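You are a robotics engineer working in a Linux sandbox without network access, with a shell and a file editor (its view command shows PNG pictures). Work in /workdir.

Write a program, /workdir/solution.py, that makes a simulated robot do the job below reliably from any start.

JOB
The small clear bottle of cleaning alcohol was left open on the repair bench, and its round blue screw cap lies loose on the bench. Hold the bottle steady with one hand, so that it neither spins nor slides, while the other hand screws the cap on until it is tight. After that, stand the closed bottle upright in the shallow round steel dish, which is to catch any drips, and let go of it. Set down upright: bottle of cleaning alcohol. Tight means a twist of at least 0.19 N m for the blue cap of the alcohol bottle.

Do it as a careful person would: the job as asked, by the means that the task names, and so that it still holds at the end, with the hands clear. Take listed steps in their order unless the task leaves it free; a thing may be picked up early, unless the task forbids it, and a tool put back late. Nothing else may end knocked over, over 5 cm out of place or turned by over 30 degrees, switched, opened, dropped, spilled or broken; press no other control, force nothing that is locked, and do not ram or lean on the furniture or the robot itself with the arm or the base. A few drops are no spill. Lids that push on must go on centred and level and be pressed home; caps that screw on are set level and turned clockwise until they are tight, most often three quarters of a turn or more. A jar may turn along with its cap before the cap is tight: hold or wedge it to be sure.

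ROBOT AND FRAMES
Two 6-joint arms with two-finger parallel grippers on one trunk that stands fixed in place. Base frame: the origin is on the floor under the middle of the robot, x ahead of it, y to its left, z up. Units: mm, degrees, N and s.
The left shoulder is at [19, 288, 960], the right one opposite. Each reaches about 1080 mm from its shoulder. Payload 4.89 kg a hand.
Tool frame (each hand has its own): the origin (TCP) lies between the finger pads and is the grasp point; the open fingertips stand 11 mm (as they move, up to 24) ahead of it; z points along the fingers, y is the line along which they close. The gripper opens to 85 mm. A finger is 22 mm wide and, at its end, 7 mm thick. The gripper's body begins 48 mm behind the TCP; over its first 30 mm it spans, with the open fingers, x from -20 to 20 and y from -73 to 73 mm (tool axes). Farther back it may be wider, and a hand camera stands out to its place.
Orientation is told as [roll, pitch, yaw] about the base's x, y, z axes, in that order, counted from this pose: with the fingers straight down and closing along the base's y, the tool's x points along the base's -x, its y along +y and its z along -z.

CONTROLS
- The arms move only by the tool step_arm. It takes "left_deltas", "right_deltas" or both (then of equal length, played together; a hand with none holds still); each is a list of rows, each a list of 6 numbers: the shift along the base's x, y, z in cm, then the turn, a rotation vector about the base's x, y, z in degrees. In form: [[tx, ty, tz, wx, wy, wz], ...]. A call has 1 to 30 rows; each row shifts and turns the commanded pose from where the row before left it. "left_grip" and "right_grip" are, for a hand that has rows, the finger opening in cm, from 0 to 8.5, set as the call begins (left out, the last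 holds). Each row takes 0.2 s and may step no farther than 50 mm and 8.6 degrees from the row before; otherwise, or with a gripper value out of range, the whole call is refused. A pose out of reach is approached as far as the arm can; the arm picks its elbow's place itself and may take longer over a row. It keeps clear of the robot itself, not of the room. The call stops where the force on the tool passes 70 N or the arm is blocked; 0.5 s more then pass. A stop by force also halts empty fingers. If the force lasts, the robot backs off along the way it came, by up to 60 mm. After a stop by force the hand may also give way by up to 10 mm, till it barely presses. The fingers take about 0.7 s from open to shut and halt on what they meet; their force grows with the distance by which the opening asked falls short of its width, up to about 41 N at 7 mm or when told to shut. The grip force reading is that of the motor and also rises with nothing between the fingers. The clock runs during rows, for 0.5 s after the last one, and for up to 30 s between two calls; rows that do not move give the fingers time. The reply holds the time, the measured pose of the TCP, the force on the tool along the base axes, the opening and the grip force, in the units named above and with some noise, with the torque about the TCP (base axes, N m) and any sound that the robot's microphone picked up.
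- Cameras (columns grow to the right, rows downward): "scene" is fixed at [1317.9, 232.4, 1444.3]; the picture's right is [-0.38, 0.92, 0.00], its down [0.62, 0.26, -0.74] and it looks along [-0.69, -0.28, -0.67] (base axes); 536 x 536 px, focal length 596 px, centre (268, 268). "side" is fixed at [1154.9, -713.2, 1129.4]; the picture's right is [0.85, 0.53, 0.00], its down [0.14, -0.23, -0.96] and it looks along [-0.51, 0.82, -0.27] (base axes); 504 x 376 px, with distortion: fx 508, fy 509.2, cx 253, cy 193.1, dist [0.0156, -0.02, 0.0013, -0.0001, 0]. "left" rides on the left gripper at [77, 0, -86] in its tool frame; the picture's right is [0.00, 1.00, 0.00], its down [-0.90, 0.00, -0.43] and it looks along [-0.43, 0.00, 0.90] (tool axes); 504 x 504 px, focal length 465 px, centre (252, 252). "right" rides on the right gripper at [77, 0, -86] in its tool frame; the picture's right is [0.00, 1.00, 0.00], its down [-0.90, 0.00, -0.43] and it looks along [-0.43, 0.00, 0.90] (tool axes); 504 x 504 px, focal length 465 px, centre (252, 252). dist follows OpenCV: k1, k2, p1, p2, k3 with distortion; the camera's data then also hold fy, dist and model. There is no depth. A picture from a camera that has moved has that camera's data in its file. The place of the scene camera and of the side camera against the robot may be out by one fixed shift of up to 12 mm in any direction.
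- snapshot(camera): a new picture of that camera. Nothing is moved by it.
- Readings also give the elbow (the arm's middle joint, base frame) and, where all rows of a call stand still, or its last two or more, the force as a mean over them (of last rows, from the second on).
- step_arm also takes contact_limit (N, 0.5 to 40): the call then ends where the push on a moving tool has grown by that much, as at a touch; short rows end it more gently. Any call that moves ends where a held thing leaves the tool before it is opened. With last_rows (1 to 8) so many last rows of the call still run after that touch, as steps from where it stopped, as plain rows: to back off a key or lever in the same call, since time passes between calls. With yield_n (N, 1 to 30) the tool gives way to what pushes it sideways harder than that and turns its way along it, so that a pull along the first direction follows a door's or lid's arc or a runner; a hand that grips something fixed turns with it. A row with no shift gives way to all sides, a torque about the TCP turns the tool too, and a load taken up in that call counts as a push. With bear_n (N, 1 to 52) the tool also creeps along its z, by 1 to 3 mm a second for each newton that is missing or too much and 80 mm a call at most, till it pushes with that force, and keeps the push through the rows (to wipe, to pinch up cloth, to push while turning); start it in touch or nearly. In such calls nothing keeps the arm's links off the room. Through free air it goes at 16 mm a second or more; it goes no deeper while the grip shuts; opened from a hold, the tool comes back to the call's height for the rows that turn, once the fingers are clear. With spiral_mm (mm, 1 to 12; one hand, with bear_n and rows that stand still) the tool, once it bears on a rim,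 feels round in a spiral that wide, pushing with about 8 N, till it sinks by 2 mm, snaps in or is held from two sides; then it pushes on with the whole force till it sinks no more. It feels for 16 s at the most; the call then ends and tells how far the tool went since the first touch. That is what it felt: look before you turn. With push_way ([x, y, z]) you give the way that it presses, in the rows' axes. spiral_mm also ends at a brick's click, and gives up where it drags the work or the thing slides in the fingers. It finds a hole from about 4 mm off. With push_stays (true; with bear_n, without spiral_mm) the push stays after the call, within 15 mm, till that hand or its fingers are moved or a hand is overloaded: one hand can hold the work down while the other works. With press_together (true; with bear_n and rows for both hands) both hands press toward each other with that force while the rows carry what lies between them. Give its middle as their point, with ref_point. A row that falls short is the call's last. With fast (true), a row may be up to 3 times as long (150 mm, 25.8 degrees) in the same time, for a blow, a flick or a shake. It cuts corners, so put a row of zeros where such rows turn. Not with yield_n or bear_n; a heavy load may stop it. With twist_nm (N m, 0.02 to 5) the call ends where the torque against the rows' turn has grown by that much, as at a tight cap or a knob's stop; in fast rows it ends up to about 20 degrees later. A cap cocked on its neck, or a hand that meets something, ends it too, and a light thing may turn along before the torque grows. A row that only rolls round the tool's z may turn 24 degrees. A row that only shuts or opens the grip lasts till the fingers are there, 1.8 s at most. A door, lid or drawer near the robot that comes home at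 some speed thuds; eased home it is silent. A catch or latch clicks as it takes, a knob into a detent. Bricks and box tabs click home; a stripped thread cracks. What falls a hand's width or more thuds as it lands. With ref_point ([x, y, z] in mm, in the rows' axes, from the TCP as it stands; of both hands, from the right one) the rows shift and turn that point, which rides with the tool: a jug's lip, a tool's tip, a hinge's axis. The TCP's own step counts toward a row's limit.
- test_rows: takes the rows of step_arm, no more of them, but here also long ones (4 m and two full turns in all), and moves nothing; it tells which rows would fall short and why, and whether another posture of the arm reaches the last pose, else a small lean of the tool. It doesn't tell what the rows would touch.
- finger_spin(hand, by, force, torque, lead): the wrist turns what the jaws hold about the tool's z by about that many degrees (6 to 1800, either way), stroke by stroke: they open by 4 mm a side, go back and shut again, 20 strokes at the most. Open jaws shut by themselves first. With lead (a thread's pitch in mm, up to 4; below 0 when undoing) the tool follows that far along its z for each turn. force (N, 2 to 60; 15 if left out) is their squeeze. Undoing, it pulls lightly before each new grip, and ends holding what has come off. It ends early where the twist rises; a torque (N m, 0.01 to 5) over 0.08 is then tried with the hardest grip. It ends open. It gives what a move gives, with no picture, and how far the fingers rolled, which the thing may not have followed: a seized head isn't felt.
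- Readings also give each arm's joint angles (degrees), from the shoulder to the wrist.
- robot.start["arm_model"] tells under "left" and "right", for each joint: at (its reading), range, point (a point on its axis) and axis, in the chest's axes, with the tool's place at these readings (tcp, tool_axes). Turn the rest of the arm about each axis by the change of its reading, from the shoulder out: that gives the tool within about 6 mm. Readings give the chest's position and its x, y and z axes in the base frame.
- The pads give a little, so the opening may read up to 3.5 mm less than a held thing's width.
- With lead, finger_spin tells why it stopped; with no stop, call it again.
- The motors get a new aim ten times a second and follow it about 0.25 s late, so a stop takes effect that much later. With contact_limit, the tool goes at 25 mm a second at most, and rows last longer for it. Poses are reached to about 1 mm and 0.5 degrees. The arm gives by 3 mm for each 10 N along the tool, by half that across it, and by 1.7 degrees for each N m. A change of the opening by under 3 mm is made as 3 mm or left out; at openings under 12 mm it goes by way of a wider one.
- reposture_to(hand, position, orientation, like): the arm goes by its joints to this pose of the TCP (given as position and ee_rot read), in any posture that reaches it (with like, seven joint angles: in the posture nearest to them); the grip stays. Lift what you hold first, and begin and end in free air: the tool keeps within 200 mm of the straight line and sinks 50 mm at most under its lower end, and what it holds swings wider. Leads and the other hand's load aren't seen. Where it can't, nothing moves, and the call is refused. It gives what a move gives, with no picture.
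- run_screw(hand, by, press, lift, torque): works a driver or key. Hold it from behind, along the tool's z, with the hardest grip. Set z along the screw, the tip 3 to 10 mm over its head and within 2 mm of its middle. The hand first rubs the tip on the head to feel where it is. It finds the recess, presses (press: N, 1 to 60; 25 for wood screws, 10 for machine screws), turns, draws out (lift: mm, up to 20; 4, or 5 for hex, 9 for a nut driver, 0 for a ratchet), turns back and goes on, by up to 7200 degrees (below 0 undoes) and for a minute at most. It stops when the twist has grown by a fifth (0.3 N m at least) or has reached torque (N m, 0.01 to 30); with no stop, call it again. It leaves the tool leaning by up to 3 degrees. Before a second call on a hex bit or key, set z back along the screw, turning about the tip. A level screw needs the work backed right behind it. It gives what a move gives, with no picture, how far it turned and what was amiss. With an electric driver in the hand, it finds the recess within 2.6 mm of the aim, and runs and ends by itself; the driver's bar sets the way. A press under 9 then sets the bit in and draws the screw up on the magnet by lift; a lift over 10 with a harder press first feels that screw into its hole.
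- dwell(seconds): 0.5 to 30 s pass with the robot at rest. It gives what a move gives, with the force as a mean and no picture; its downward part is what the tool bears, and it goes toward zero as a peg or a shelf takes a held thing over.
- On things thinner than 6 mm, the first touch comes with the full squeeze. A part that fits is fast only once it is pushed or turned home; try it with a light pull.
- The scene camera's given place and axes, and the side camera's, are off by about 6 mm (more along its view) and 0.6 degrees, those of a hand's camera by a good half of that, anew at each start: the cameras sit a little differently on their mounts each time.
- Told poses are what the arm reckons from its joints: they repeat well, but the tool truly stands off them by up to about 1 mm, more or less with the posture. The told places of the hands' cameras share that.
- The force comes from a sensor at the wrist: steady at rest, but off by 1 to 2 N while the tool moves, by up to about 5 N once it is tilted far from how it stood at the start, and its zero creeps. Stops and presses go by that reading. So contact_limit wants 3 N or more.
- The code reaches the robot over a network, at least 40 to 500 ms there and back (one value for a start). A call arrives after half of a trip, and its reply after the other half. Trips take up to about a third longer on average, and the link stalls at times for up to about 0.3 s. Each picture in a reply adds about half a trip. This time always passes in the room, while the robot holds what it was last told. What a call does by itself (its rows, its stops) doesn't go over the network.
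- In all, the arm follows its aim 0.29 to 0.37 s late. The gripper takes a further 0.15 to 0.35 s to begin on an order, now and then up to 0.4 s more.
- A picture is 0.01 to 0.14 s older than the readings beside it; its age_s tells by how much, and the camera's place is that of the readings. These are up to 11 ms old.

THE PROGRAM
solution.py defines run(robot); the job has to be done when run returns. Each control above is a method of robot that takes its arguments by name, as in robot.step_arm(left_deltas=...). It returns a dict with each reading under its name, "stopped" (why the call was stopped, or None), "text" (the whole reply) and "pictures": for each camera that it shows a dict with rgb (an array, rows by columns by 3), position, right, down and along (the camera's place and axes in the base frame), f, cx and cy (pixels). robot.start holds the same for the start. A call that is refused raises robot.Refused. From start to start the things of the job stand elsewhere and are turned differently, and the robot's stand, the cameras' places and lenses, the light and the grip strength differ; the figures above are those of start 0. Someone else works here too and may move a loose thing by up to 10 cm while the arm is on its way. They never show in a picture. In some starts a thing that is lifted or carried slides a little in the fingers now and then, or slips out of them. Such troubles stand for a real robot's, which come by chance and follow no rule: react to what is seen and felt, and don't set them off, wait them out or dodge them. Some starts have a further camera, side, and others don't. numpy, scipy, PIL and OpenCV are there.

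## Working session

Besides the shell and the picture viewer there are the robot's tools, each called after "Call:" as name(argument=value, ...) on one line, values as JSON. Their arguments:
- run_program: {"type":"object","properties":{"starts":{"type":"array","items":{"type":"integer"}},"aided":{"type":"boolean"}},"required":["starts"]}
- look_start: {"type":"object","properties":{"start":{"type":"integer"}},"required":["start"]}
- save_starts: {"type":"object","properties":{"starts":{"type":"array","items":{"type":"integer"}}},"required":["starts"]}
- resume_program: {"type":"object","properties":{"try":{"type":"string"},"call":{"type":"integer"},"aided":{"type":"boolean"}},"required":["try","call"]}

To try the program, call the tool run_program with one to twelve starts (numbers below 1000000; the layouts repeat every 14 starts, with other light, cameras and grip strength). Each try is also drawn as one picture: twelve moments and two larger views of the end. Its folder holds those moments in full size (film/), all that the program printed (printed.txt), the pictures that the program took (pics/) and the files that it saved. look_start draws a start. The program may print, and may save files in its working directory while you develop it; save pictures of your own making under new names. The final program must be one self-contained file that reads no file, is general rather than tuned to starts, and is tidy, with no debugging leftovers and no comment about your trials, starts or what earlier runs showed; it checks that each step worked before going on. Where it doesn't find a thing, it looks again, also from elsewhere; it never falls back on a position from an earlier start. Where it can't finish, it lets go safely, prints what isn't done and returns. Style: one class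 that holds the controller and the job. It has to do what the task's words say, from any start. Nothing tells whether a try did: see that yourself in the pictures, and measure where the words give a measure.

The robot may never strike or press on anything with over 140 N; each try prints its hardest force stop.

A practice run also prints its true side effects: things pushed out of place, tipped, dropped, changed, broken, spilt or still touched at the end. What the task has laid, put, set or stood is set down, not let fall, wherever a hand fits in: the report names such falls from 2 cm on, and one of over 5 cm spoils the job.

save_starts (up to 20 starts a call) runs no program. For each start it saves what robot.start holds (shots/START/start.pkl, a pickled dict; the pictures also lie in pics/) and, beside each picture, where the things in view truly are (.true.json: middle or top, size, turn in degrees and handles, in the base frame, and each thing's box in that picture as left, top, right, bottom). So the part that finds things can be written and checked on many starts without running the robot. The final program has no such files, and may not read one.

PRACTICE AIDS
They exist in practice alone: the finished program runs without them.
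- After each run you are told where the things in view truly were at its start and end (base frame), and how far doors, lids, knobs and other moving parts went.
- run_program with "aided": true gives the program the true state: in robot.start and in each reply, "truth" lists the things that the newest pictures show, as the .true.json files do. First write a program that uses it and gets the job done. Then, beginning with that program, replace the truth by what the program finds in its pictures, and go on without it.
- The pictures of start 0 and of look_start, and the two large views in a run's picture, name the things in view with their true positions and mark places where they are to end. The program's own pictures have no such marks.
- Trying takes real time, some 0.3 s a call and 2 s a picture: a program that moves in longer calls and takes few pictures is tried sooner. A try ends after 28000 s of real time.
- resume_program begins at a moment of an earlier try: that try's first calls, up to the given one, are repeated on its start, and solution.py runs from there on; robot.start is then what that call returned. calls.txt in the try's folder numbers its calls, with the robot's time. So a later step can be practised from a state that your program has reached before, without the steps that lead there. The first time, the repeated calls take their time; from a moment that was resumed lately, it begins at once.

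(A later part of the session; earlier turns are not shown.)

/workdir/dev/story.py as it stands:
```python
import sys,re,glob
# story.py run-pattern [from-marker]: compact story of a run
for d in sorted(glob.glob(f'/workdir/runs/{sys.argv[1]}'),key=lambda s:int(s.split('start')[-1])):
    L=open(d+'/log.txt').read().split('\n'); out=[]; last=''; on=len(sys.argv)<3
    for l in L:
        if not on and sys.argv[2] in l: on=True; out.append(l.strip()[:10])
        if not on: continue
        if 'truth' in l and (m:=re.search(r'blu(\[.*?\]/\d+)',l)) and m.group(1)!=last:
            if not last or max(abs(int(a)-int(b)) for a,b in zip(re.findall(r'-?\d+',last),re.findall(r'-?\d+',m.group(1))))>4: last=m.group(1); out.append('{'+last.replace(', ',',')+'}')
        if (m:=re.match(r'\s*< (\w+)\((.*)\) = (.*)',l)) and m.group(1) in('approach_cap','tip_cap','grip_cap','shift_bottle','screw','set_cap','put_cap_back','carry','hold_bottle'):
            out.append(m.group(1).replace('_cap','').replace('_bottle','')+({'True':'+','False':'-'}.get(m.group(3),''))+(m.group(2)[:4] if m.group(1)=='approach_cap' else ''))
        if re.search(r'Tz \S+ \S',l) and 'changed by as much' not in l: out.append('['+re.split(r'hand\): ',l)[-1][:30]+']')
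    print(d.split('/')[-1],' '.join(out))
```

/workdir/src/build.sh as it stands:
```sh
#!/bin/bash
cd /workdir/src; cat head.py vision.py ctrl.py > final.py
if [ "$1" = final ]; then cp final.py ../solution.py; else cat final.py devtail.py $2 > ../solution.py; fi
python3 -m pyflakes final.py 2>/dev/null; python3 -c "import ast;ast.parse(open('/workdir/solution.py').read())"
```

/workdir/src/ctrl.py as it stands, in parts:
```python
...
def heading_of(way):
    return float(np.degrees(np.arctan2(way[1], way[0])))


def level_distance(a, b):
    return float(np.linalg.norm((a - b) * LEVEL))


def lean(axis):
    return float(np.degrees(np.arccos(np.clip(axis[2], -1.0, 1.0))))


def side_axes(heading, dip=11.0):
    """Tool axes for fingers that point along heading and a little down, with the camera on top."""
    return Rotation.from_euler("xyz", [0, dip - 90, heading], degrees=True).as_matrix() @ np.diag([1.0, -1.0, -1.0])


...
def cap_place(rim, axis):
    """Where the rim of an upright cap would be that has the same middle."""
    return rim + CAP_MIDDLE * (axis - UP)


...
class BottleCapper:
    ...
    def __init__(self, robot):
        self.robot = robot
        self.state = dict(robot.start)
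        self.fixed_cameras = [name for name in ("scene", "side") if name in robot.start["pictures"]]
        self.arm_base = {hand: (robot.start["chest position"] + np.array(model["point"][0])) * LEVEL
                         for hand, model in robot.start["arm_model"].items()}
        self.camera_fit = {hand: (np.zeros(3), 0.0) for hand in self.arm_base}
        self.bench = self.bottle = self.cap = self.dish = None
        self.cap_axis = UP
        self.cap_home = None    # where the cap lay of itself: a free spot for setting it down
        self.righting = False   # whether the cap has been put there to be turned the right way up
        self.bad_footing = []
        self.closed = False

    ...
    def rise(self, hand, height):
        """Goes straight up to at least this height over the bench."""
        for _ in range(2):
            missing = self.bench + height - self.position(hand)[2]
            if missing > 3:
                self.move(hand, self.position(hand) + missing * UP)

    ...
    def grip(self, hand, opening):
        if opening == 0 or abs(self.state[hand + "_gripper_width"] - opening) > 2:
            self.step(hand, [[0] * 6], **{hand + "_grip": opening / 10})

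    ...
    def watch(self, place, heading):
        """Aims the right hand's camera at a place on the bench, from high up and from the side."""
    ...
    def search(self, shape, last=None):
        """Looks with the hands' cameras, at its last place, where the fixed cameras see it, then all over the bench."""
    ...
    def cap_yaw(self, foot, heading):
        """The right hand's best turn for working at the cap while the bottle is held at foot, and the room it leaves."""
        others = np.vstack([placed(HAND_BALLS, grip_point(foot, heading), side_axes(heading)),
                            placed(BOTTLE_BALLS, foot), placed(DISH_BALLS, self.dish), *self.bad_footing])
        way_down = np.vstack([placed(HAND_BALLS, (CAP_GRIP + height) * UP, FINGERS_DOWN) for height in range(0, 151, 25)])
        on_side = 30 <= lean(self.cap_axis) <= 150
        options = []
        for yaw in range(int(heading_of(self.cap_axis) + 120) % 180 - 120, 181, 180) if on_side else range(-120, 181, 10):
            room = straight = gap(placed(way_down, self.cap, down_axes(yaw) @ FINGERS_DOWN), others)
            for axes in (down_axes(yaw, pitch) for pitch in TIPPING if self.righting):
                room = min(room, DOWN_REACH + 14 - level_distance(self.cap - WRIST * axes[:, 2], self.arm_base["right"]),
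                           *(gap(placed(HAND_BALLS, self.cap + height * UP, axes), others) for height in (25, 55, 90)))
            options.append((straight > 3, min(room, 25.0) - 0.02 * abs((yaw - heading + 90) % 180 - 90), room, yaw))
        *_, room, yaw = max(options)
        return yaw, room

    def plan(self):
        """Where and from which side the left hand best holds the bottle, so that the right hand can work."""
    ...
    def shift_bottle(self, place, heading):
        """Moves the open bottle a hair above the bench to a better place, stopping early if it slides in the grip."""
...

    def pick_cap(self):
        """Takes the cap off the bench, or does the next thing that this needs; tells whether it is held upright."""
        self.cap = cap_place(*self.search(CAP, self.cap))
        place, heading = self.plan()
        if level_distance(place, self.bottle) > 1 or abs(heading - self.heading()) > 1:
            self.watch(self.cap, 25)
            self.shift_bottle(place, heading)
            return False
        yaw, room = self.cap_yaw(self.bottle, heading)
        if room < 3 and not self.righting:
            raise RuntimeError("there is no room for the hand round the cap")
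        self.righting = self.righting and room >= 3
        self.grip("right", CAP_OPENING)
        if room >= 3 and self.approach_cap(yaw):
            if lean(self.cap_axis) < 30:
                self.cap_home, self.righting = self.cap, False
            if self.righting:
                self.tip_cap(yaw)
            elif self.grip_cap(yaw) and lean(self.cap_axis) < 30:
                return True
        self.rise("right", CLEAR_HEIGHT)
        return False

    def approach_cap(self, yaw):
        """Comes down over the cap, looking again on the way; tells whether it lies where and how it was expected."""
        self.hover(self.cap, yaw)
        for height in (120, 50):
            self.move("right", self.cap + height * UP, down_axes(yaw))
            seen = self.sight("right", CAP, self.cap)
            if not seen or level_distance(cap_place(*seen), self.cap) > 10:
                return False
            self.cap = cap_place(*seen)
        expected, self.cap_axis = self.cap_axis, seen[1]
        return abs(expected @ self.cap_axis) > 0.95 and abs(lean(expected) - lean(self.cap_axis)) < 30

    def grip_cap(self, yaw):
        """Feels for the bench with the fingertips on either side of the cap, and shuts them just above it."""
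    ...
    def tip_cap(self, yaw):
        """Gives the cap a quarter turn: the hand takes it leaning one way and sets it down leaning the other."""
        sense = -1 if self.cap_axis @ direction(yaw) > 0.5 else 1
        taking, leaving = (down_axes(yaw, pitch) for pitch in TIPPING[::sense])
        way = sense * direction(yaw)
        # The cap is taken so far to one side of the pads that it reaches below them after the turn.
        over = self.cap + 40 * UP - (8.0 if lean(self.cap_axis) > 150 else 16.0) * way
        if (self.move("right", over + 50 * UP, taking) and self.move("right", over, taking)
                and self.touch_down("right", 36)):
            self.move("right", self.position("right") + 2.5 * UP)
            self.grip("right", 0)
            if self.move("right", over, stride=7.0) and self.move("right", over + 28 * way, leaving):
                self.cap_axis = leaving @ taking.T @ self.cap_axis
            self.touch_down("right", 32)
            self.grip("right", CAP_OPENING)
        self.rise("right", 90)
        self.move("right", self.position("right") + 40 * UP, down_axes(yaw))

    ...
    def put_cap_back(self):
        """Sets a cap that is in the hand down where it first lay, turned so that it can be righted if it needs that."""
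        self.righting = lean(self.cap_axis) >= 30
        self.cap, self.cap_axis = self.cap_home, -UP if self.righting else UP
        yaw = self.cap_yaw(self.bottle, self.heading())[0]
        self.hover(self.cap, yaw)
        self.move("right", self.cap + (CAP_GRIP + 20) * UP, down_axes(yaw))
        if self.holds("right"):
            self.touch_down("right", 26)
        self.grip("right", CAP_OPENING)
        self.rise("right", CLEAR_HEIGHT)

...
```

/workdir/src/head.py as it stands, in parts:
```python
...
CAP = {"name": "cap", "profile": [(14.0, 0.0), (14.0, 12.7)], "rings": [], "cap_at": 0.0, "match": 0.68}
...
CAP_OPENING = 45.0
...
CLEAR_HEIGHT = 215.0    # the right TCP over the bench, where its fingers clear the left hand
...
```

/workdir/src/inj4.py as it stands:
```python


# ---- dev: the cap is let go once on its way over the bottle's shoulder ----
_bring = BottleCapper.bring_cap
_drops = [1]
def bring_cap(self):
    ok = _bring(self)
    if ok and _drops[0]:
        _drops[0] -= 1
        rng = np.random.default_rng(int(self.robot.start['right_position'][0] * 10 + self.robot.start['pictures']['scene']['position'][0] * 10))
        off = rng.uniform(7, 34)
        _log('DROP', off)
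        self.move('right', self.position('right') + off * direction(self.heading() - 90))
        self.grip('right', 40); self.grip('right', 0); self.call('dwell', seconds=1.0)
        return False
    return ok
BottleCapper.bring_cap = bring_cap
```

```bash
cd /workdir/src; python3 - <<'E'
s=open('ctrl.py').read()
def rep(a,b):
    global s
    assert s.count(a)==1,(s.count(a),a)
    s=s.replace(a,b)
a=s.index('    def pick_cap'); b=s.index('    def approach_cap')
s=s[:a]+'''    def pick_cap(self):
        """Takes the cap off the bench, or does the next thing that this needs; tells whether it is held upright."""
        self.cap = cap_place(*self.search(CAP, self.cap))
        self.righting &= not upright(self.cap_axis) and level_distance(self.cap, self.cap_home) < 50
        place, heading = self.plan()
        if level_distance(place, self.bottle) > 1 or abs(heading - self.heading()) > 1:
            self.watch(self.cap, 25)
            self.shift_bottle(place, heading)
            return False
        self.righting &= self.cap_yaw(self.bottle, heading)[1] >= 3
        yaw, room = self.cap_yaw(self.bottle, heading)
        if room < 3:
            raise RuntimeError("there is no room for the hand round the cap")
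        self.grip("right", CAP_OPENING)
        if self.approach_cap(yaw):
            if self.righting and not upright(self.cap_axis):
                self.tip_cap(yaw)
            elif self.grip_cap(yaw) and upright(self.cap_axis):
                return True
        self.rise("right", CLEAR_HEIGHT)
        return False

'''+s[b:]
rep('self.righting = lean(self.cap_axis) >= 30','self.righting = not upright(self.cap_axis)')
rep('''        on_side = 30 <= lean(self.cap_axis) <= 150
        options = []
        for yaw in range(int(heading_of(self.cap_axis) + 120) % 180 - 120, 181, 180) if on_side else range(-120, 181, 10):
''','''        yaws = range(-120, 181, 10)
        if not upright(self.cap_axis) and not upright(-self.cap_axis):
            yaws = range(int(heading_of(self.cap_axis) + 120) % 180 - 120, 181, 180)
        options = []
        for yaw in yaws:
''')
rep('(8.0 if lean(self.cap_axis) > 150 else 16.0)','(8.0 if upright(-self.cap_axis) else 16.0)')
rep('''def side_axes(''','''def upright(cap_axis):
    return lean(cap_axis) < 30


def side_axes(''')
rep('''        self.cap_home = None    # where the cap lay of itself: a free spot for setting it down''','''        self.cap_home = None    # where the cap first lay: a free spot for setting it down''')
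open('ctrl.py','w').write(s)
E
./build.sh dev inj4.py
```

```text
(no output)
```

Call:
run_program(starts=[3,6,7,9,2,11,8,10,13], aided=true)

```text
start 3: the program ran to its end; ended at 355 s after 195 calls; force stops 0; side effects: none; picture: runs/016_start3/film.png
truly, at the start (base frame, mm): bottle of cleaning alcohol middle [737.0, 147.0, 810.0], turned -65.0 degrees; steel screw dish middle [940.0, 76.0, 772.0], turned -22.0 degrees; blue cap of the alcohol bottle middle [670.0, -42.0, 766.0], turned -90.0 degrees; white cotton wipe middle [644.0, -193.0, 760.0], its own corners [[608.0, -154.0, 760.0], [609.0, -225.0, 760.0], [679.0, -232.0, 760.0], [678.0, -161.0, 760.0]], 100% lying open; white diffuser plate middle [935.0, 393.0, 761.0], turned 0.0 degrees; brown power board middle [810.0, -142.0, 773.0], turned -82.0 degrees
truly, at the end (base frame, mm): bottle of cleaning alcohol middle [942.0, 79.0, 814.0], turned -77.0 degrees; steel screw dish middle [940.0, 76.0, 772.0], turned -22.0 degrees; blue cap of the alcohol bottle middle [942.0, 79.0, 860.0], turned -30.0 degrees; brown power board middle [810.0, -142.0, 773.0], turned -82.0 degrees; white diffuser plate middle [935.0, 393.0, 761.0], turned 0.0 degrees; glass rinsing cup middle [980.0, -142.0, 785.0], turned -90.0 degrees; white cotton wipe middle [644.0, -193.0, 760.0], its own corners [[608.0, -154.0, 760.0], [609.0, -225.0, 760.0], [679.0, -232.0, 760.0], [678.0, -161.0, 760.0]], 100% lying open; small drawer marked FUSES middle [1188.0, -28.0, 911.0], slid to 0.0 (shut 0.0, open 110.0); small drawer marked LENSES middle [1188.0, -140.0, 911.0], slid to 0.0 (shut 0.0, open 110.0); small drawer marked CAPS 400V middle [1188.0, -28.0, 855.0], slid to 0.0 (shut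 0.0, open 110.0); small drawer marked SCREWS middle [1188.0, -28.0, 799.0], slid to 0.0 (shut 0.0, open 110.0); small drawer marked SPACERS middle [1188.0, -140.0, 855.0], slid to 0.0 (shut 0.0, open 110.0); small parts cabinet middle [1195.0, -140.0, 884.0], turned -90.0 degrees; small drawer marked CLIPS middle [1188.0, -140.0, 799.0], slid to 0.0 (shut 0.0, open 110.0)
truly, parts that move: top drawer of the chest slides from 0 (shut) to 380 (open) mm: 0 at the start, 0 to 0 on the way, 0 at the end; small drawer marked SCREWS slides from 0 (shut) to 110 (open) mm: 0 at the start, 0 to 0 on the way, 0 at the end; small drawer marked CLIPS slides from 0 (shut) to 110 (open) mm: 0 at the start, 0 to 0 on the way, 0 at the end; small drawer marked FUSES slides from 0 (shut) to 110 (open) mm: 0 at the start, 0 to 0 on the way, 0 at the end; small drawer marked CAPS 400V slides from 0 (shut) to 110 (open) mm: 0 at the start, 0 to 0 on the way, 0 at the end; small drawer marked SPACERS slides from 0 (shut) to 110 (open) mm: 0 at the start, 0 to 0 on the way, 0 at the end; small drawer marked DUDS slides from 0 (shut) to 110 (open) mm: 0 at the start, 0 to 0 on the way, 0 at the end; small drawer marked LENSES slides from 0 (shut) to 110 (open) mm: 0 at the start, 0 to 0 on the way, 0 at the end
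Done: the cap is tight and the bottle stands in the dish.

start 6: the program ran to its end; ended at 101 s after 75 calls; force stops 0; side effects: none; picture: runs/016_start6/film.png
truly, at the start (base frame, mm): bottle of cleaning alcohol middle [716.0, 16.0, 810.0], turned -157.0 degrees; steel screw dish middle [930.0, 19.0, 772.0], turned 72.0 degrees; white cotton wipe middle [644.0, -193.0, 760.0], its own corners [[608.0, -154.0, 760.0], [609.0, -225.0, 760.0], [680.0, -232.0, 760.0], [678.0, -161.0, 760.0]], 100% lying open; blue cap of the alcohol bottle middle [638.0, -80.0, 766.0], turned -90.0 degrees; brown power board middle [778.0, -180.0, 773.0], turned -82.0 degrees
truly, at the end (base frame, mm): bottle of cleaning alcohol middle [716.0, 16.0, 810.0], turned -157.0 degrees; steel screw dish middle [930.0, 19.0, 772.0], turned 72.0 degrees; blue cap of the alcohol bottle middle [740.0, -159.0, 776.0], turned -34.0 degrees; brown power board middle [779.0, -181.0, 773.0], turned -82.0 degrees; white cotton wipe middle [644.0, -193.0, 760.0], its own corners [[608.0, -154.0, 760.0], [609.0, -225.0, 760.0], [680.0, -232.0, 760.0], [678.0, -161.0, 760.0]], 100% lying open; glass rinsing cup middle [948.0, -180.0, 785.0], turned -90.0 degrees; white diffuser plate middle [903.0, 355.0, 761.0], turned 0.0 degrees
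truly, parts that move: small drawer marked CLIPS slides from 0 (shut) to 110 (open) mm: 0 at the start, 0 to 0 on the way, 0 at the end
Not done: the bottle is neither closed nor in the dish (there is no room for the hand round the cap).

start 7: the program ran to its end; ended at 338 s after 225 calls; force stops 0; side effects: none; picture: runs/016_start7/film.png
truly, at the start (base frame, mm): bottle of cleaning alcohol middle [740.0, 139.0, 810.0], turned 120.0 degrees; steel screw dish middle [979.0, 94.0, 772.0], turned 69.0 degrees; white cotton wipe middle [644.0, -143.0, 760.0], its own corners [[608.0, -104.0, 760.0], [609.0, -175.0, 760.0], [679.0, -182.0, 760.0], [678.0, -111.0, 760.0]], 100% lying open; brown power board middle [810.0, -61.0, 773.0], turned -82.0 degrees; blue cap of the alcohol bottle middle [670.0, 39.0, 766.0], turned -90.0 degrees; glass rinsing cup middle [980.0, -61.0, 785.0], turned -90.0 degrees
truly, at the end (base frame, mm): bottle of cleaning alcohol middle [975.0, 91.0, 814.0], turned 125.0 degrees; steel screw dish middle [979.0, 94.0, 772.0], turned 69.0 degrees; blue cap of the alcohol bottle middle [975.0, 91.0, 860.0], turned 110.0 degrees; brown power board middle [810.0, -61.0, 773.0], turned -82.0 degrees; glass rinsing cup middle [980.0, -61.0, 785.0], turned -90.0 degrees; brown capacitor middle [1164.0, 50.0, 853.0], turned 0.0 degrees; small drawer marked FEET middle [1188.0, -90.0, 967.0], slid to 0.0 (shut 0.0, open 110.0); brown capacitor middle [1172.0, 22.0, 853.0], turned 0.0 degrees; small drawer marked RESISTORS middle [1188.0, 22.0, 967.0], slid to 0.0 (shut 0.0, open 110.0); small drawer marked CAPS 400V middle [1188.0, 22.0, 855.0], slid to 0.0 (shut 0.0, open 110.0); small drawer marked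 LENSES middle [1188.0, -90.0, 911.0], slid to 0.0 (shut 0.0, open 110.0); small drawer marked SCREWS middle [1188.0, 22.0, 799.0], slid to 0.0 (shut 0.0, open 110.0); white cotton wipe middle [644.0, -143.0, 760.0], its own corners [[608.0, -104.0, 760.0], [609.0, -175.0, 760.0], [679.0, -182.0, 760.0], [678.0, -111.0, 760.0]], 100% lying open; small drawer marked FUSES middle [1188.0, 22.0, 911.0], slid to 0.0 (shut 0.0, open 110.0); white diffuser plate middle [935.0, 474.0, 761.0], turned 0.0 degrees; small drawer marked SPACERS middle [1188.0, -90.0, 855.0], slid to 0.0 (shut 0.0, open 110.0)
truly, parts that move: small drawer marked FEET slides from 0 (shut) to 110 (open) mm: 0 at the start, 0 to 0 on the way, 0 at the end; small drawer marked RESISTORS slides from 0 (shut) to 110 (open) mm: 0 at the start, 0 to 0 on the way, 0 at the end; small drawer marked LENSES slides from 0 (shut) to 110 (open) mm: 0 at the start, 0 to 0 on the way, 0 at the end; small drawer marked FUSES slides from 0 (shut) to 110 (open) mm: 0 at the start, 0 to 0 on the way, 0 at the end; small drawer marked CAPS 400V slides from 0 (shut) to 110 (open) mm: 0 at the start, 0 to 0 on the way, 0 at the end; small drawer marked CLIPS slides from 0 (shut) to 110 (open) mm: 0 at the start, 0 to 0 on the way, 0 at the end; small drawer marked SCREWS slides from 0 (shut) to 110 (open) mm: 0 at the start, 0 to 0 on the way, 0 at the end; small drawer marked CAPS 35V slides from 0 (shut) to 110 (open) mm: 0 at the start, 0 to 0 on the way, 0 at the end
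Done: the cap is tight and the bottle stands in the dish.

start 9: the program ran to its end; ended at 480 s after 362 calls; force stops 17, the hardest at 107 N; side effects: alcohol bottle/cap on the floor; picture: runs/016_start9/film.png
truly, at the start (base frame, mm): bottle of cleaning alcohol middle [786.0, 71.0, 810.0], turned -22.0 degrees; steel screw dish middle [1026.0, 181.0, 772.0], turned -97.0 degrees; white cotton wipe middle [694.0, -143.0, 760.0], its own corners [[658.0, -104.0, 760.0], [659.0, -175.0, 760.0], [729.0, -182.0, 760.0], [728.0, -111.0, 760.0]], 100% lying open; blue cap of the alcohol bottle middle [720.0, 29.0, 766.0], turned -90.0 degrees; brown power board middle [860.0, -71.0, 773.0], turned -82.0 degrees
truly, at the end (base frame, mm): bottle of cleaning alcohol middle [787.0, 72.0, 810.0], turned -23.0 degrees; steel screw dish middle [1026.0, 181.0, 772.0], turned -97.0 degrees; brown power board middle [860.0, -71.0, 773.0], turned -82.0 degrees; white cotton wipe middle [694.0, -143.0, 760.0], its own corners [[658.0, -104.0, 760.0], [659.0, -175.0, 760.0], [729.0, -182.0, 760.0], [728.0, -111.0, 760.0]], 100% lying open; white diffuser plate middle [985.0, 464.0, 761.0], turned 0.0 degrees; glass rinsing cup middle [1030.0, -71.0, 785.0], turned -90.0 degrees
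truly, parts that move: top drawer of the chest slides from 0 (shut) to 380 (open) mm: 0 at the start, 0 to 0 on the way, 0 at the end
Not done: the bottle is neither closed nor in the dish (the cap did not go on tight).

start 2: the program ran to its end; ended at 266 s after 174 calls; force stops 0; side effects: none; picture: runs/016_start2/film.png
truly, at the start (base frame, mm): bottle of cleaning alcohol middle [920.0, -41.0, 810.0], turned 40.0 degrees; steel screw dish middle [1020.0, 83.0, 772.0], turned -23.0 degrees; white cotton wipe middle [644.0, -193.0, 760.0], its own corners [[608.0, -154.0, 760.0], [609.0, -225.0, 760.0], [679.0, -232.0, 760.0], [678.0, -161.0, 760.0]], 100% lying open; blue cap of the alcohol bottle middle [756.0, -80.0, 766.0], turned -90.0 degrees; brown power board middle [896.0, -180.0, 773.0], turned -82.0 degrees; white diffuser plate middle [1021.0, 355.0, 761.0], turned 0.0 degrees
truly, at the end (base frame, mm): bottle of cleaning alcohol middle [1022.0, 86.0, 814.0], turned 69.0 degrees; steel screw dish middle [1020.0, 83.0, 772.0], turned -23.0 degrees; blue cap of the alcohol bottle middle [1022.0, 86.0, 860.0], turned -17.0 degrees; white diffuser plate middle [1021.0, 355.0, 761.0], turned 0.0 degrees; brown power board middle [896.0, -180.0, 773.0], turned -82.0 degrees; brown capacitor middle [1164.0, 0.0, 853.0], turned 0.0 degrees; brown capacitor middle [1172.0, -28.0, 853.0], turned 0.0 degrees; small drawer marked RESISTORS middle [1188.0, -28.0, 967.0], slid to 0.0 (shut 0.0, open 110.0); small drawer marked CAPS 400V middle [1188.0, -28.0, 855.0], slid to 0.0 (shut 0.0, open 110.0); small drawer marked SCREWS middle [1188.0, -28.0, 799.0], slid to 0.0 (shut 0.0, open 110.0); glass rinsing cup middle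 [1066.0, -180.0, 785.0], turned -90.0 degrees; small drawer marked FUSES middle [1188.0, -28.0, 911.0], slid to 0.0 (shut 0.0, open 110.0); small parts cabinet middle [1195.0, -140.0, 884.0], turned -90.0 degrees; white cotton wipe middle [644.0, -193.0, 760.0], its own corners [[608.0, -154.0, 760.0], [609.0, -225.0, 760.0], [679.0, -232.0, 760.0], [678.0, -161.0, 760.0]], 100% lying open; small drawer marked CLIPS middle [1188.0, -140.0, 799.0], slid to 0.0 (shut 0.0, open 110.0)
truly, parts that move: small drawer marked FUSES slides from 0 (shut) to 110 (open) mm: 0 at the start, 0 to 0 on the way, 0 at the end; small drawer marked CAPS 400V slides from 0 (shut) to 110 (open) mm: 0 at the start, 0 to 0 on the way, 0 at the end; small drawer marked SCREWS slides from 0 (shut) to 110 (open) mm: 0 at the start, 0 to 0 on the way, 0 at the end; small drawer marked LENSES slides from 0 (shut) to 110 (open) mm: 0 at the start, 0 to 0 on the way, 0 at the end; small drawer marked SPACERS slides from 0 (shut) to 110 (open) mm: 0 at the start, 0 to 0 on the way, 0 at the end; small drawer marked RESISTORS slides from 0 (shut) to 110 (open) mm: 0 at the start, 0 to 0 on the way, 0 at the end; small drawer marked CLIPS slides from 0 (shut) to 110 (open) mm: 0 at the start, 0 to 0 on the way, 0 at the end; small drawer marked CAPS 35V slides from 0 (shut) to 110 (open) mm: 0 at the start, 0 to 0 on the way, 0 at the end
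Done: the cap is tight and the bottle stands in the dish.

start 11: the program ran to its end; ended at 431 s after 248 calls; force stops 0; side effects: none; picture: runs/016_start11/film.png
truly, at the start (base frame, mm): bottle of cleaning alcohol middle [835.0, 65.0, 810.0], turned 71.0 degrees; steel screw dish middle [965.0, 25.0, 772.0], turned 88.0 degrees; white cotton wipe middle [694.0, -193.0, 760.0], its own corners [[658.0, -154.0, 760.0], [659.0, -225.0, 760.0], [729.0, -232.0, 760.0], [728.0, -161.0, 760.0]], 100% lying open; blue cap of the alcohol bottle middle [761.0, -80.0, 766.0], turned -90.0 degrees
truly, at the end (base frame, mm): bottle of cleaning alcohol middle [968.0, 27.0, 814.0], turned 68.0 degrees; steel screw dish middle [965.0, 25.0, 772.0], turned 88.0 degrees; blue cap of the alcohol bottle middle [968.0, 27.0, 860.0], turned 119.0 degrees; brown power board middle [901.0, -180.0, 773.0], turned -82.0 degrees; white cotton wipe middle [694.0, -193.0, 760.0], its own corners [[658.0, -154.0, 760.0], [659.0, -225.0, 760.0], [729.0, -232.0, 760.0], [728.0, -161.0, 760.0]], 100% lying open; glass rinsing cup middle [1071.0, -180.0, 785.0], turned -90.0 degrees; white diffuser plate middle [1026.0, 355.0, 761.0], turned 0.0 degrees; brown capacitor middle [1214.0, 0.0, 853.0], turned 0.0 degrees; brown capacitor middle [1222.0, -28.0, 853.0], turned 0.0 degrees; small drawer marked LENSES middle [1238.0, -140.0, 911.0], slid to 0.0 (shut 0.0, open 110.0); small drawer marked SALVAGE middle [1238.0, -252.0, 967.0], slid to 0.0 (shut 0.0, open 110.0); small drawer marked CAPS 400V middle [1238.0, -28.0, 855.0], slid to 0.0 (shut 0.0, open 110.0); small drawer marked SCREWS middle [1238.0, -28.0, 799.0], slid to 0.0 (shut 0.0,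 open 110.0); small drawer marked FUSES middle [1238.0, -28.0, 911.0], slid to 0.0 (shut 0.0, open 110.0); small drawer marked CELLS middle [1238.0, -252.0, 911.0], slid to 0.0 (shut 0.0, open 110.0); small drawer marked SPACERS middle [1238.0, -140.0, 855.0], slid to 0.0 (shut 0.0, open 110.0)
truly, parts that move: small drawer marked SCREWS slides from 0 (shut) to 110 (open) mm: 0 at the start, 0 to 0 on the way, 0 at the end; small drawer marked CAPS 400V slides from 0 (shut) to 110 (open) mm: 0 at the start, 0 to 0 on the way, 0 at the end; small drawer marked LENSES slides from 0 (shut) to 110 (open) mm: 0 at the start, 0 to 0 on the way, 0 at the end; small drawer marked SALVAGE slides from 0 (shut) to 110 (open) mm: 0 at the start, 0 to 0 on the way, 0 at the end; small drawer marked CELLS slides from 0 (shut) to 110 (open) mm: 0 at the start, 0 to 0 on the way, 0 at the end; small drawer marked SPACERS slides from 0 (shut) to 110 (open) mm: 0 at the start, 0 to 0 on the way, 0 at the end; small drawer marked DUDS slides from 0 (shut) to 110 (open) mm: 0 at the start, 0 to 0 on the way, 0 at the end; small drawer marked CLIPS slides from 0 (shut) to 110 (open) mm: 0 at the start, 0 to 0 on the way, 0 at the end
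Done: the cap is tight and the bottle stands in the dish.

start 8: the program ran to its end; ended at 268 s after 190 calls; force stops 0; side effects: none; picture: runs/016_start8/film.png
truly, at the start (base frame, mm): bottle of cleaning alcohol middle [718.0, 94.0, 810.0], turned -72.0 degrees; steel screw dish middle [836.0, 53.0, 772.0], turned 79.0 degrees; white cotton wipe middle [644.0, -243.0, 760.0], its own corners [[608.0, -204.0, 760.0], [609.0, -275.0, 760.0], [679.0, -282.0, 760.0], [678.0, -211.0, 760.0]], 100% lying open; blue cap of the alcohol bottle middle [670.0, -75.0, 766.0], turned -90.0 degrees; brown power board middle [810.0, -175.0, 773.0], turned -82.0 degrees
truly, at the end (base frame, mm): bottle of cleaning alcohol middle [839.0, 52.0, 814.0], turned -77.0 degrees; steel screw dish middle [836.0, 53.0, 772.0], turned 79.0 degrees; blue cap of the alcohol bottle middle [839.0, 52.0, 860.0], turned -21.0 degrees; brown power board middle [810.0, -175.0, 773.0], turned -82.0 degrees; white cotton wipe middle [644.0, -243.0, 760.0], its own corners [[608.0, -204.0, 760.0], [609.0, -275.0, 760.0], [679.0, -282.0, 760.0], [678.0, -211.0, 760.0]], 100% lying open; white diffuser plate middle [935.0, 360.0, 761.0], turned 0.0 degrees; glass rinsing cup middle [980.0, -175.0, 785.0], turned -90.0 degrees
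truly, parts that move: top drawer of the chest slides from 0 (shut) to 380 (open) mm: 0 at the start, 0 to 0 on the way, 0 at the end; small drawer marked CAPS 400V slides from 0 (shut) to 110 (open) mm: 0 at the start, 0 to 0 on the way, 0 at the end; small drawer marked SCREWS slides from 0 (shut) to 110 (open) mm: 0 at the start, 0 to 0 on the way, 0 at the end; small drawer marked SPACERS slides from 0 (shut) to 110 (open) mm: 0 at the start, 0 to 0 on the way, 0 at the end; small drawer marked CLIPS slides from 0 (shut) to 110 (open) mm: 0 at the start, 0 to 0 on the way, 0 at the end
Done: the cap is tight and the bottle stands in the dish.

start 10: the program ran to its end; ended at 380 s after 225 calls; force stops 0; side effects: none; picture: runs/016_start10/film.png
truly, at the start (base frame, mm): bottle of cleaning alcohol middle [785.0, 50.0, 810.0], turned -160.0 degrees; steel screw dish middle [918.0, -51.0, 772.0], turned 32.0 degrees; white cotton wipe middle [644.0, -243.0, 760.0], its own corners [[608.0, -204.0, 760.0], [609.0, -275.0, 760.0], [679.0, -282.0, 760.0], [678.0, -211.0, 760.0]], 100% lying open; blue cap of the alcohol bottle middle [712.0, -130.0, 766.0], turned -90.0 degrees; brown power board middle [852.0, -230.0, 773.0], turned -82.0 degrees; white diffuser plate middle [977.0, 305.0, 761.0], turned 0.0 degrees
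truly, at the end (base frame, mm): bottle of cleaning alcohol middle [916.0, -48.0, 814.0], turned -157.0 degrees; steel screw dish middle [918.0, -51.0, 772.0], turned 32.0 degrees; blue cap of the alcohol bottle middle [916.0, -48.0, 860.0], turned -71.0 degrees; brown power board middle [852.0, -230.0, 773.0], turned -82.0 degrees; white cotton wipe middle [644.0, -243.0, 760.0], its own corners [[608.0, -204.0, 760.0], [609.0, -275.0, 760.0], [679.0, -282.0, 760.0], [678.0, -211.0, 760.0]], 100% lying open; glass rinsing cup middle [1022.0, -230.0, 785.0], turned -90.0 degrees; white diffuser plate middle [977.0, 305.0, 761.0], turned 0.0 degrees; brown capacitor middle [1164.0, -50.0, 853.0], turned 0.0 degrees; brown capacitor middle [1172.0, -78.0, 853.0], turned 0.0 degrees; small drawer marked CAPS 400V middle [1188.0, -78.0, 855.0], slid to 0.0 (shut 0.0, open 110.0); small drawer marked FEET middle [1188.0, -190.0, 967.0], slid to 0.0 (shut 0.0, open 110.0); small drawer marked SCREWS middle [1188.0, -78.0, 799.0], slid to 0.0 (shut 0.0, open 110.0); small drawer marked FUSES middle [1188.0, -78.0, 911.0], slid to 0.0 (shut 0.0, open 110.0); small drawer marked SALVAGE middle [1188.0, -302.0, 967.0], slid to 0.0 (shut 0.0, open 110.0); small drawer marked LENSES middle [1188.0, -190.0, 911.0], slid to 0.0 (shut 0.0, open 110.0); small drawer marked RESISTORS middle [1188.0, -78.0, 967.0], slid to 0.0 (shut 0.0, open 110.0)
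truly, parts that move: small drawer marked SCREWS slides from 0 (shut) to 110 (open) mm: 0 at the start, 0 to 0 on the way, 0 at the end; small drawer marked CAPS 400V slides from 0 (shut) to 110 (open) mm: 0 at the start, 0 to 0 on the way, 0 at the end; small drawer marked FUSES slides from 0 (shut) to 110 (open) mm: 0 at the start, 0 to 0 on the way, 0 at the end; small drawer marked RESISTORS slides from 0 (shut) to 110 (open) mm: 0 at the start, 0 to 0 on the way, 0 at the end; top drawer of the chest slides from 0 (shut) to 380 (open) mm: 0 at the start, 0 to 0 on the way, 0 at the end; small drawer marked FEET slides from 0 (shut) to 110 (open) mm: 0 at the start, 0 to 0 on the way, 0 at the end; small drawer marked SALVAGE slides from 0 (shut) to 110 (open) mm: 0 at the start, 0 to 0 on the way, 0 at the end; small drawer marked LENSES slides from 0 (shut) to 110 (open) mm: 0 at the start, 0 to 0 on the way, 0 at the end
Done: the cap is tight and the bottle stands in the dish.

start 13: the program ran to its end; ended at 297 s after 201 calls; force stops 0; side effects: none; picture: runs/016_start13/film.png
truly, at the start (base frame, mm): bottle of cleaning alcohol middle [675.0, 24.0, 810.0], turned 25.0 degrees; steel screw dish middle [869.0, 48.0, 772.0], turned 68.0 degrees; white cotton wipe middle [644.0, -193.0, 760.0], its own corners [[608.0, -154.0, 760.0], [609.0, -225.0, 760.0], [679.0, -232.0, 760.0], [678.0, -161.0, 760.0]], 100% lying open; white diffuser plate middle [911.0, 355.0, 761.0], turned 0.0 degrees; brown power board middle [786.0, -180.0, 773.0], turned -82.0 degrees; blue cap of the alcohol bottle middle [646.0, -80.0, 766.0], turned -90.0 degrees
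truly, at the end (base frame, mm): bottle of cleaning alcohol middle [873.0, 51.0, 814.0], turned 33.0 degrees; steel screw dish middle [869.0, 48.0, 772.0], turned 68.0 degrees; blue cap of the alcohol bottle middle [873.0, 51.0, 860.0], turned -131.0 degrees; brown power board middle [786.0, -180.0, 773.0], turned -82.0 degrees; white diffuser plate middle [911.0, 355.0, 761.0], turned 0.0 degrees; white cotton wipe middle [647.0, -186.0, 760.0], its own corners [[607.0, -151.0, 760.0], [616.0, -221.0, 760.0], [687.0, -220.0, 760.0], [677.0, -150.0, 760.0]], 100% lying open; glass rinsing cup middle [956.0, -180.0, 785.0], turned -90.0 degrees
truly, parts that move: small drawer marked CAPS 400V slides from 0 (shut) to 110 (open) mm: 0 at the start, 0 to 0 on the way, 0 at the end; small drawer marked SCREWS slides from 0 (shut) to 110 (open) mm: 0 at the start, 0 to 0 on the way, 0 at the end; small drawer marked SPACERS slides from 0 (shut) to 110 (open) mm: 0 at the start, 0 to 0 on the way, 0 at the end; small drawer marked CLIPS slides from 0 (shut) to 110 (open) mm: 0 at the start, 0 to 0 on the way, 0 at the end; small drawer marked DUDS slides from 0 (shut) to 110 (open) mm: 0 at the start, 0 to 0 on the way, 0 at the end; small drawer marked CAPS 35V slides from 0 (shut) to 110 (open) mm: 0 at the start, 0 to 0 on the way, 0 at the end
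Done: the cap is tight and the bottle stands in the dish.
```

```bash
cd /workdir/dev; python3 story.py "016*" DROP | cut -c1-1500
```

```text
016_start2 DROP 18.73 {[707,-187,766]/0} approach+130 grip+ {[860,-44,872]/0} set {[861,-42,859]/0} screw+ {[860,-42,891]/0} [the held thing left the tool; ] {[909,-10,856]/0} carry hold {[909,-11,875]/0} carry {[909,-11,856]/0} hold {[910,-11,891]/0} {[970,23,891]/0} {[1021,86,891]/0} carry {[1022,86,860]/0}
016_start3 DROP 16.76 {[760,65,766]/180} approach-140 approach+140 grip+ put_back {[672,-42,766]/180} approach+160 tip {[673,-38,774]/90} approach+159 tip {[673,-39,766]/0} approach+160 grip+ {[737,147,873]/0} set {[737,147,859]/0} screw+ {[737,147,890]/0} [the held thing left the tool; ] {[755,118,856]/1} carry hold {[756,120,890]/0} {[835,57,890]/1} {[887,16,891]/0} {[941,79,891]/0} carry {[942,79,860]/0}
016_start6 DROP 25.64 {[739,-159,776]/90} approach-150 approach+56 grip-
016_start7 DROP 9.623 {[684,85,766]/180} shift approach-70 approach-70 approach+70 grip+ put_back {[671,41,766]/180} approach+160 tip {[671,41,774]/90} approach+-21 tip approach+-20 tip approach+160 tip {[671,40,766]/0} approach+130 grip+ {[742,139,873]/1} set {[741,138,859]/0} screw+ {[741,138,891]/0} {[827,87,891]/0} {[912,35,891]/0} {[924,27,891]/0} {[975,90,891]/0} carry {[975,91,860]/0}
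016_start8 DROP 24.73 {[692,37,766]/180} shift approach-120 approach+110 grip+ put_back {[673,-75,766]/180} approach+-30 tip {[672,-76,774]/90} approach+-30 tip {[672,-76,766]/0} approach+150 grip+ {[704,105,870]/0} set {[702,106,859]/0} screw+ {[701,107,891]/0} {[758,25,891]/0} {[781,-7,890]/0} {[838,52,890]/0} carry {[839,52,860]/0}
016_start9 DROP 9.274 {[580,104,727]/103} [the force on the tool passed i] approach-120 [the force on the tool passed i] approach-120 [the force on the tool passed i] approach-120 [the force on the tool passed i] approach--60 approach--60 approach+-60 grip- approach-120 approach--60 approach+-60 grip- approach-120 [the force on the tool passed i] approach--60 [the force on the tool passed i] [the force on the tool passed i] approach+120 [the force on the tool passed i] grip- [the held thing left the tool; ] [the force on the tool passed i] [the force on the tool passed i] approach+120 [the force on the tool passed i] grip- approach+-60 grip- approach-120 approach-120 [the force on the tool passed i] approach-120 approach-120 [the force on the tool passed i] approach-120 [the force on the tool passed i] approach-120 [the force on the tool passed i] approach-120 [the force on the tool passed i] approach-120 [the force on the tool passed i] approach-120
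016_start10 DROP 11.22 {[736,50,766]/180} shift shift approach-130 approach+120 grip+ [the held thing left the tool; ] put_back {[713,-127,766]/180} approach+-80 tip {[714,-129,774]/90} approach+-80 tip {[715,-130,766]/0} approach+100 grip+ {[733,124,874]/0} set {[734,125,860]/0} screw+ {[733,127,890]/1} {[824,85,892]/1} {[914,41,892]/1} {[926,34,892]/1} {[914,-47,890]/3} {[919,-50,891]/3} carry {[916,-48,860]/0}
016_start11 DROP 14.77 {[760,7,766]/180} shift approach-80 approach+80 grip+ put_back {[768,-76,766]/180} approach+150 tip {[768,-77,774]/90} approach+150 tip {[768,-78,766]/0} approach+140 grip+ {[796,65,871]/1} set {[797,64,859]/0} screw+ [the held thing left the tool; ] carry hold {[797,65,871]/0} carry {[797,65,856]/0} hold {[797,65,890]/1} {[874,0,891]/0} {[911,-31,891]/0} {[967,27,891]/0} carry {[968,27,860]/0}
016_start13 DROP 12.93 {[669,-205,767]/180} approach-150 approach+150 grip+ put_back {[653,-78,766]/180} shift approach+0 tip {[654,-82,774]/90} approach+0 tip {[655,-82,766]/0} approach+110 grip+ {[675,21,873]/0} set {[674,24,859]/0} screw+ {[674,23,890]/0} {[773,4,892]/0} {[815,-6,891]/0} {[872,51,891]/0} carry {[873,51,860]/0}
```

```bash
cd /workdir/dev; grep -A60 DROP ../runs/016_start9/log.txt | cut -c1-170 | grep -v truth | head -60; grep -A70 DROP ../runs/016_start6/log.txt | cut -c1-170 | grep -v truth | tail -42
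```

```text
  DROP 9.274290856902208
    35 t=50.0 r [778.5, 66.4, 906.4] [-0.2, 0.0, 118.8] w 30.4 29.6 F [0.0, -0.3, 0.2] Tz 0.0 
    36 t=51.5 r [778.5, 66.4, 906.3] [-0.2, 0.0, 118.8] w 40.0 0.1 F [0.2, -0.4, 0.1] Tz 0.0 
    37 t=53.3 r [778.5, 66.4, 906.3] [-0.2, 0.0, 118.8] w 0.0 23.9 F [0.2, -0.3, 0.1] Tz 0.0 
    38 t=55.1 r [778.5, 66.4, 906.3] [-0.2, 0.0, 118.8] w 0.0 22.8 F [0.1, -0.3, 0.0] Tz 0.0 
  . fit_close(left, cap, [786.2  70.9 853.7]) = None  #39  0.34
  . fit_close(left, top, [786.2  70.9 759.5]) = ([786.3  71.1 759.4], [0. 0. 1.])  #40  0.72
  > pick_cap t=55.1
   > search t=55.1
    . sight(right, cap, [720.2  28.6 758.8]) = None  #41  0.15
    . sight(left, cap, [720.2  28.6 758.8]) = None  #42  0.30 0.37 0.47 0.41 0.47 0.42 0.48
    . sight(scene, cap) = None  #43 
    . sight(side, cap) = None  #44  0.11 0.11 0.09 0.34 0.52 0.63
      45 t=61.5 r [778.4, 66.6, 974.4] [-0.3, 0.0, 118.8] w 0.0 23.2 F [0.0, -0.5, 0.3] Tz -0.02 
      46 t=63.5 r [778.7, 66.3, 974.4] [-0.1, -0.2, 34.8] w 0.0 23.2 F [-0.2, -0.3, 0.1] Tz -0.02 
      47 t=66.2 r [559.9, -82.7, 1040.2] [0.1, -14.9, 35.0] w 0.0 23.5 F [-0.4, 0.7, 0.0] Tz -0.02 
    . sight(right, cap) = ([595.6 178.7  87.4], [ 0.1  0.3 -0.9])  #48  0.84 0.90 0.90 0.90 0.90 0.91
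   < search(cap, [720.2  28.6 758.8]) = ([595.6 178.7  87.4], [ 0.1  0.3 -0.9])
   . plan() = ([786.2  70.9 759.5], -61.5)  #48 
     49 t=69.0 r [559.9, -82.9, 1040.0] [0.1, -14.8, 35.1] w 45.2 0.1 F [-0.5, 0.8, 0.0] Tz -0.03 
   > approach_cap t=69.0
      50 t=71.7 r [596.9, 180.2, 974.5] [0.0, -0.2, 34.8] w 45.2 0.0 F [-0.3, -1.0, 0.1] Tz -0.01 
      51 t=73.8 r [596.8, 180.2, 974.6] [0.2, -0.3, 119.7] w 45.6 0.1 F [-0.5, -0.5, 0.3] Tz -0.01 
      52 t=76.3 r [608.1, 186.3, 749.4] [-3.9, 0.2, 119.5] w 52.4 3.1 F [1.6, 0.2, 8.8] Tz -0.01 stopped in row 10 (right hand): the force on the tool passed its limit at
    . sight(right, cap, [596.4 180.5  75. ]) = None  #53  0.08
   < approach_cap(120) = False
     54 t=78.5 r [606.3, 185.8, 765.2] [-2.9, -0.2, 119.5] w 67.6 0.3 F [-1.5, -0.4, 2.1] Tz -0.03 
     55 t=79.5 r [606.1, 185.8, 768.3] [-2.8, -0.2, 119.5] w 67.2 0.3 F [-0.9, -1.1, 1.8] Tz -0.03 
  < pick_cap() = False
  . fit_close(left, cap, [786.2  70.9 853.7]) = None  #56  0.36
  . fit_close(left, top, [786.2  70.9 759.5]) = ([786.3  71.9 759.3], [0. 0. 1.])  #57  0.74
  > pick_cap t=79.5
   > search t=79.5
    . sight(right, cap, [596.4 180.5  75. ]) = None  #58  0.10
    . sight(left, cap, [596.4 180.5  75. ]) = None  #59  0.00
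    . sight(scene, cap) = None  #60 
    . sight(side, cap) = None  #61  0.27 0.64 0.64 0.65 0.64 0.98
      62 t=85.4 r [606.3, 185.5, 801.8] [-2.6, 0.0, 119.5] w 65.2 0.0 F [-0.2, 0.0, -0.1] Tz 0.0 
      63 t=87.5 r [605.9, 185.6, 974.6] [-2.7, 0.0, 119.5] w 64.8 0.0 F [-0.4, -0.2, 0.1] Tz -0.01 
      64 t=89.5 r [606.2, 185.7, 974.3] [-2.8, 0.1, 35.0] w 64.8 0.0 F [0.0, -0.1, 0.2] Tz 0.0 
      65 t=92.0 r [436.6, 68.7, 1040.4] [0.0, -15.0, 35.3] w 65.2 0.1 F [0.0, 0.8, -0.3] Tz -0.04 
    . sight(right, cap) = ([588.  190.5  82.9], [ 0.2  0.1 -1. ])  #66  0.87 0.92 0.92 0.92 0.92 0.92
   < search(cap, [596.4 180.5  75. ]) = ([588.  190.5  82.9], [ 0.2  0.1 -1. ])
   . plan() = ([786.2  70.9 759.5], -61.4)  #66 
     67 t=94.6 r [436.7, 68.8, 1040.4] [0.0, -14.9, 35.1] w 45.2 0.0 F [-0.4, 0.5, -0.2] Tz -0.03 
   > approach_cap t=94.6
      45 t=52.2 r [702.0, -6.4, 974.1] [-0.1, 0.2, 148.0] w 0.0 15.2 F [-0.9, 0.0, -0.5] Tz -0.02 
      46 t=54.3 r [702.3, -5.7, 974.2] [-0.2, 0.2, 35.3] w 0.0 15.3 F [-0.2, -0.1, 0.3] Tz 0.0 
      47 t=57.0 r [477.2, -191.6, 1039.7] [0.5, -14.9, 34.9] w 0.0 15.2 F [-0.7, -0.2, -0.6] Tz -0.03 
    . sight(right, cap) = ([ 736.  -157.6  780.7], [ 0.7  0.2 -0.6])  #48  0.58 0.81 0.81 0.81 0.72 0.80
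   < search(cap, [637.  -79.3 758.8]) = ([ 736.  -157.6  780.7], [ 0.7  0.2 -0.6])
   . plan() = ([716.   16.  759.2], -32.1)  #48 
     49 t=59.6 r [477.2, -191.5, 1039.3] [0.3, -15.0, 35.0] w 45.1 0.0 F [-0.4, 0.0, -0.5] Tz -0.03 
   > approach_cap t=59.6
      50 t=62.1 r [740.6, -155.6, 974.4] [0.0, 0.2, 34.0] w 45.1 0.0 F [-0.9, -1.0, -0.5] Tz -0.01 
      51 t=64.2 r [740.4, -155.7, 974.5] [0.1, 0.1, 150.1] w 45.1 0.0 F [-1.3, -0.6, -0.2] Tz -0.02 
      52 t=65.7 r [741.2, -156.7, 890.8] [-0.3, -0.1, 150.0] w 45.1 0.1 F [-0.9, -0.4, 0.3] Tz 0.04 
    . sight(right, cap, [ 740.7 -156.3  770.3]) = ([ 741.9 -153.2  776.8], [-0.6 -0.8 -0. ])  #53  0.38 0.49 0.84 0.81 0.84 0.81 0.84
      54 t=69.4 r [737.5, -158.3, 820.7] [0.2, 0.0, 150.0] w 45.1 0.2 F [-0.4, -0.7, 0.0] Tz 0.0 
    . sight(right, cap, [ 738.3 -158.4  770.4]) = ([ 741.8 -153.1  775.7], [-0.6 -0.8 -0. ])  #55  0.33 0.51 0.59 0.85 0.79 0.79 0.85
   < approach_cap(150) = False
     56 t=73.9 r [738.1, -158.6, 974.0] [0.2, 0.0, 150.0] w 45.1 0.0 F [-0.8, -0.1, -0.3] Tz -0.03 
  < pick_cap() = False
  . fit_close(left, cap, [716.   16.  853.4]) = None  #57  0.55
  . fit_close(left, top, [716.   16.  759.2]) = ([715.9  16.2 759.2], [0. 0. 1.])  #58  0.75
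  > pick_cap t=73.9
   > search t=73.9
    . sight(right, cap, [ 738.2 -158.3  769.3]) = ([ 740.9 -152.7  774.4], [-0.6 -0.8 -0. ])  #59  0.36 0.51 0.85 0.84 0.37 0.35 0.85
   < search(cap, [ 738.2 -158.3  769.3]) = ([ 740.9 -152.7  774.4], [-0.6 -0.8 -0. ])
   . plan() = ([716.   16.  759.2], -32.1)  #59 
   > approach_cap t=73.9
      60 t=77.4 r [737.4, -157.3, 973.8] [0.2, 0.0, 150.0] w 45.1 0.0 F [-0.4, -0.3, 0.0] Tz -0.01 
      61 t=79.3 r [737.3, -157.8, 973.9] [-0.2, -0.2, 55.8] w 45.1 0.1 F [-0.7, -0.6, 0.0] Tz 0.0 
      62 t=80.8 r [737.5, -157.5, 888.2] [0.0, 0.0, 55.9] w 45.1 0.1 F [-0.1, 0.2, 0.5] Tz -0.01 
    . sight(right, cap, [ 737.3 -157.9  768. ]) = ([ 735.9 -163.   775.5], [0.6 0.8 0. ])  #63  0.48 0.48 0.81 0.57 0.59 0.56 0.68
      64 t=84.9 r [739.2, -157.8, 819.1] [0.0, 0.0, 56.4] w 45.1 0.0 F [-0.3, -0.1, 0.5] Tz 0.0 
    . sight(right, cap, [ 739.4 -157.8  769.2]) = ([ 742.7 -153.   776. ], [-0.6 -0.8 -0. ])  #65  0.45 0.45 0.52 0.79 0.59 0.53 0.61
   < approach_cap(56) = True
   > grip_cap t=84.9
      66 t=88.6 r [739.0, -158.8, 812.2] [0.0, 0.0, 55.9] w 45.1 0.0 F [-0.1, -0.1, 0.5] Tz 0.0 
      67 t=90.6 r [739.4, -158.6, 796.8] [0.0, 0.0, 55.9] w 45.1 0.0 F [-0.3, -0.2, -0.1] Tz 0.0 stopped in row 7 (right hand): the force on the tool changed by as much a
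   < grip_cap(56) = False
     68 t=92.7 r [739.0, -158.7, 974.3] [0.0, 0.0, 55.9] w 45.1 0.1 F [-0.4, -0.4, -0.2] Tz -0.02 
  < pick_cap() = False
  . fit_close(left, cap, [716.   16.  853.4]) = None  #69  0.56
  . fit_close(left, top, [716.   16.  759.2]) = ([715.8  16.2 759.2], [0. 0. 1.])  #70  0.75
  > pick_cap t=92.7
   > search t=92.7
```

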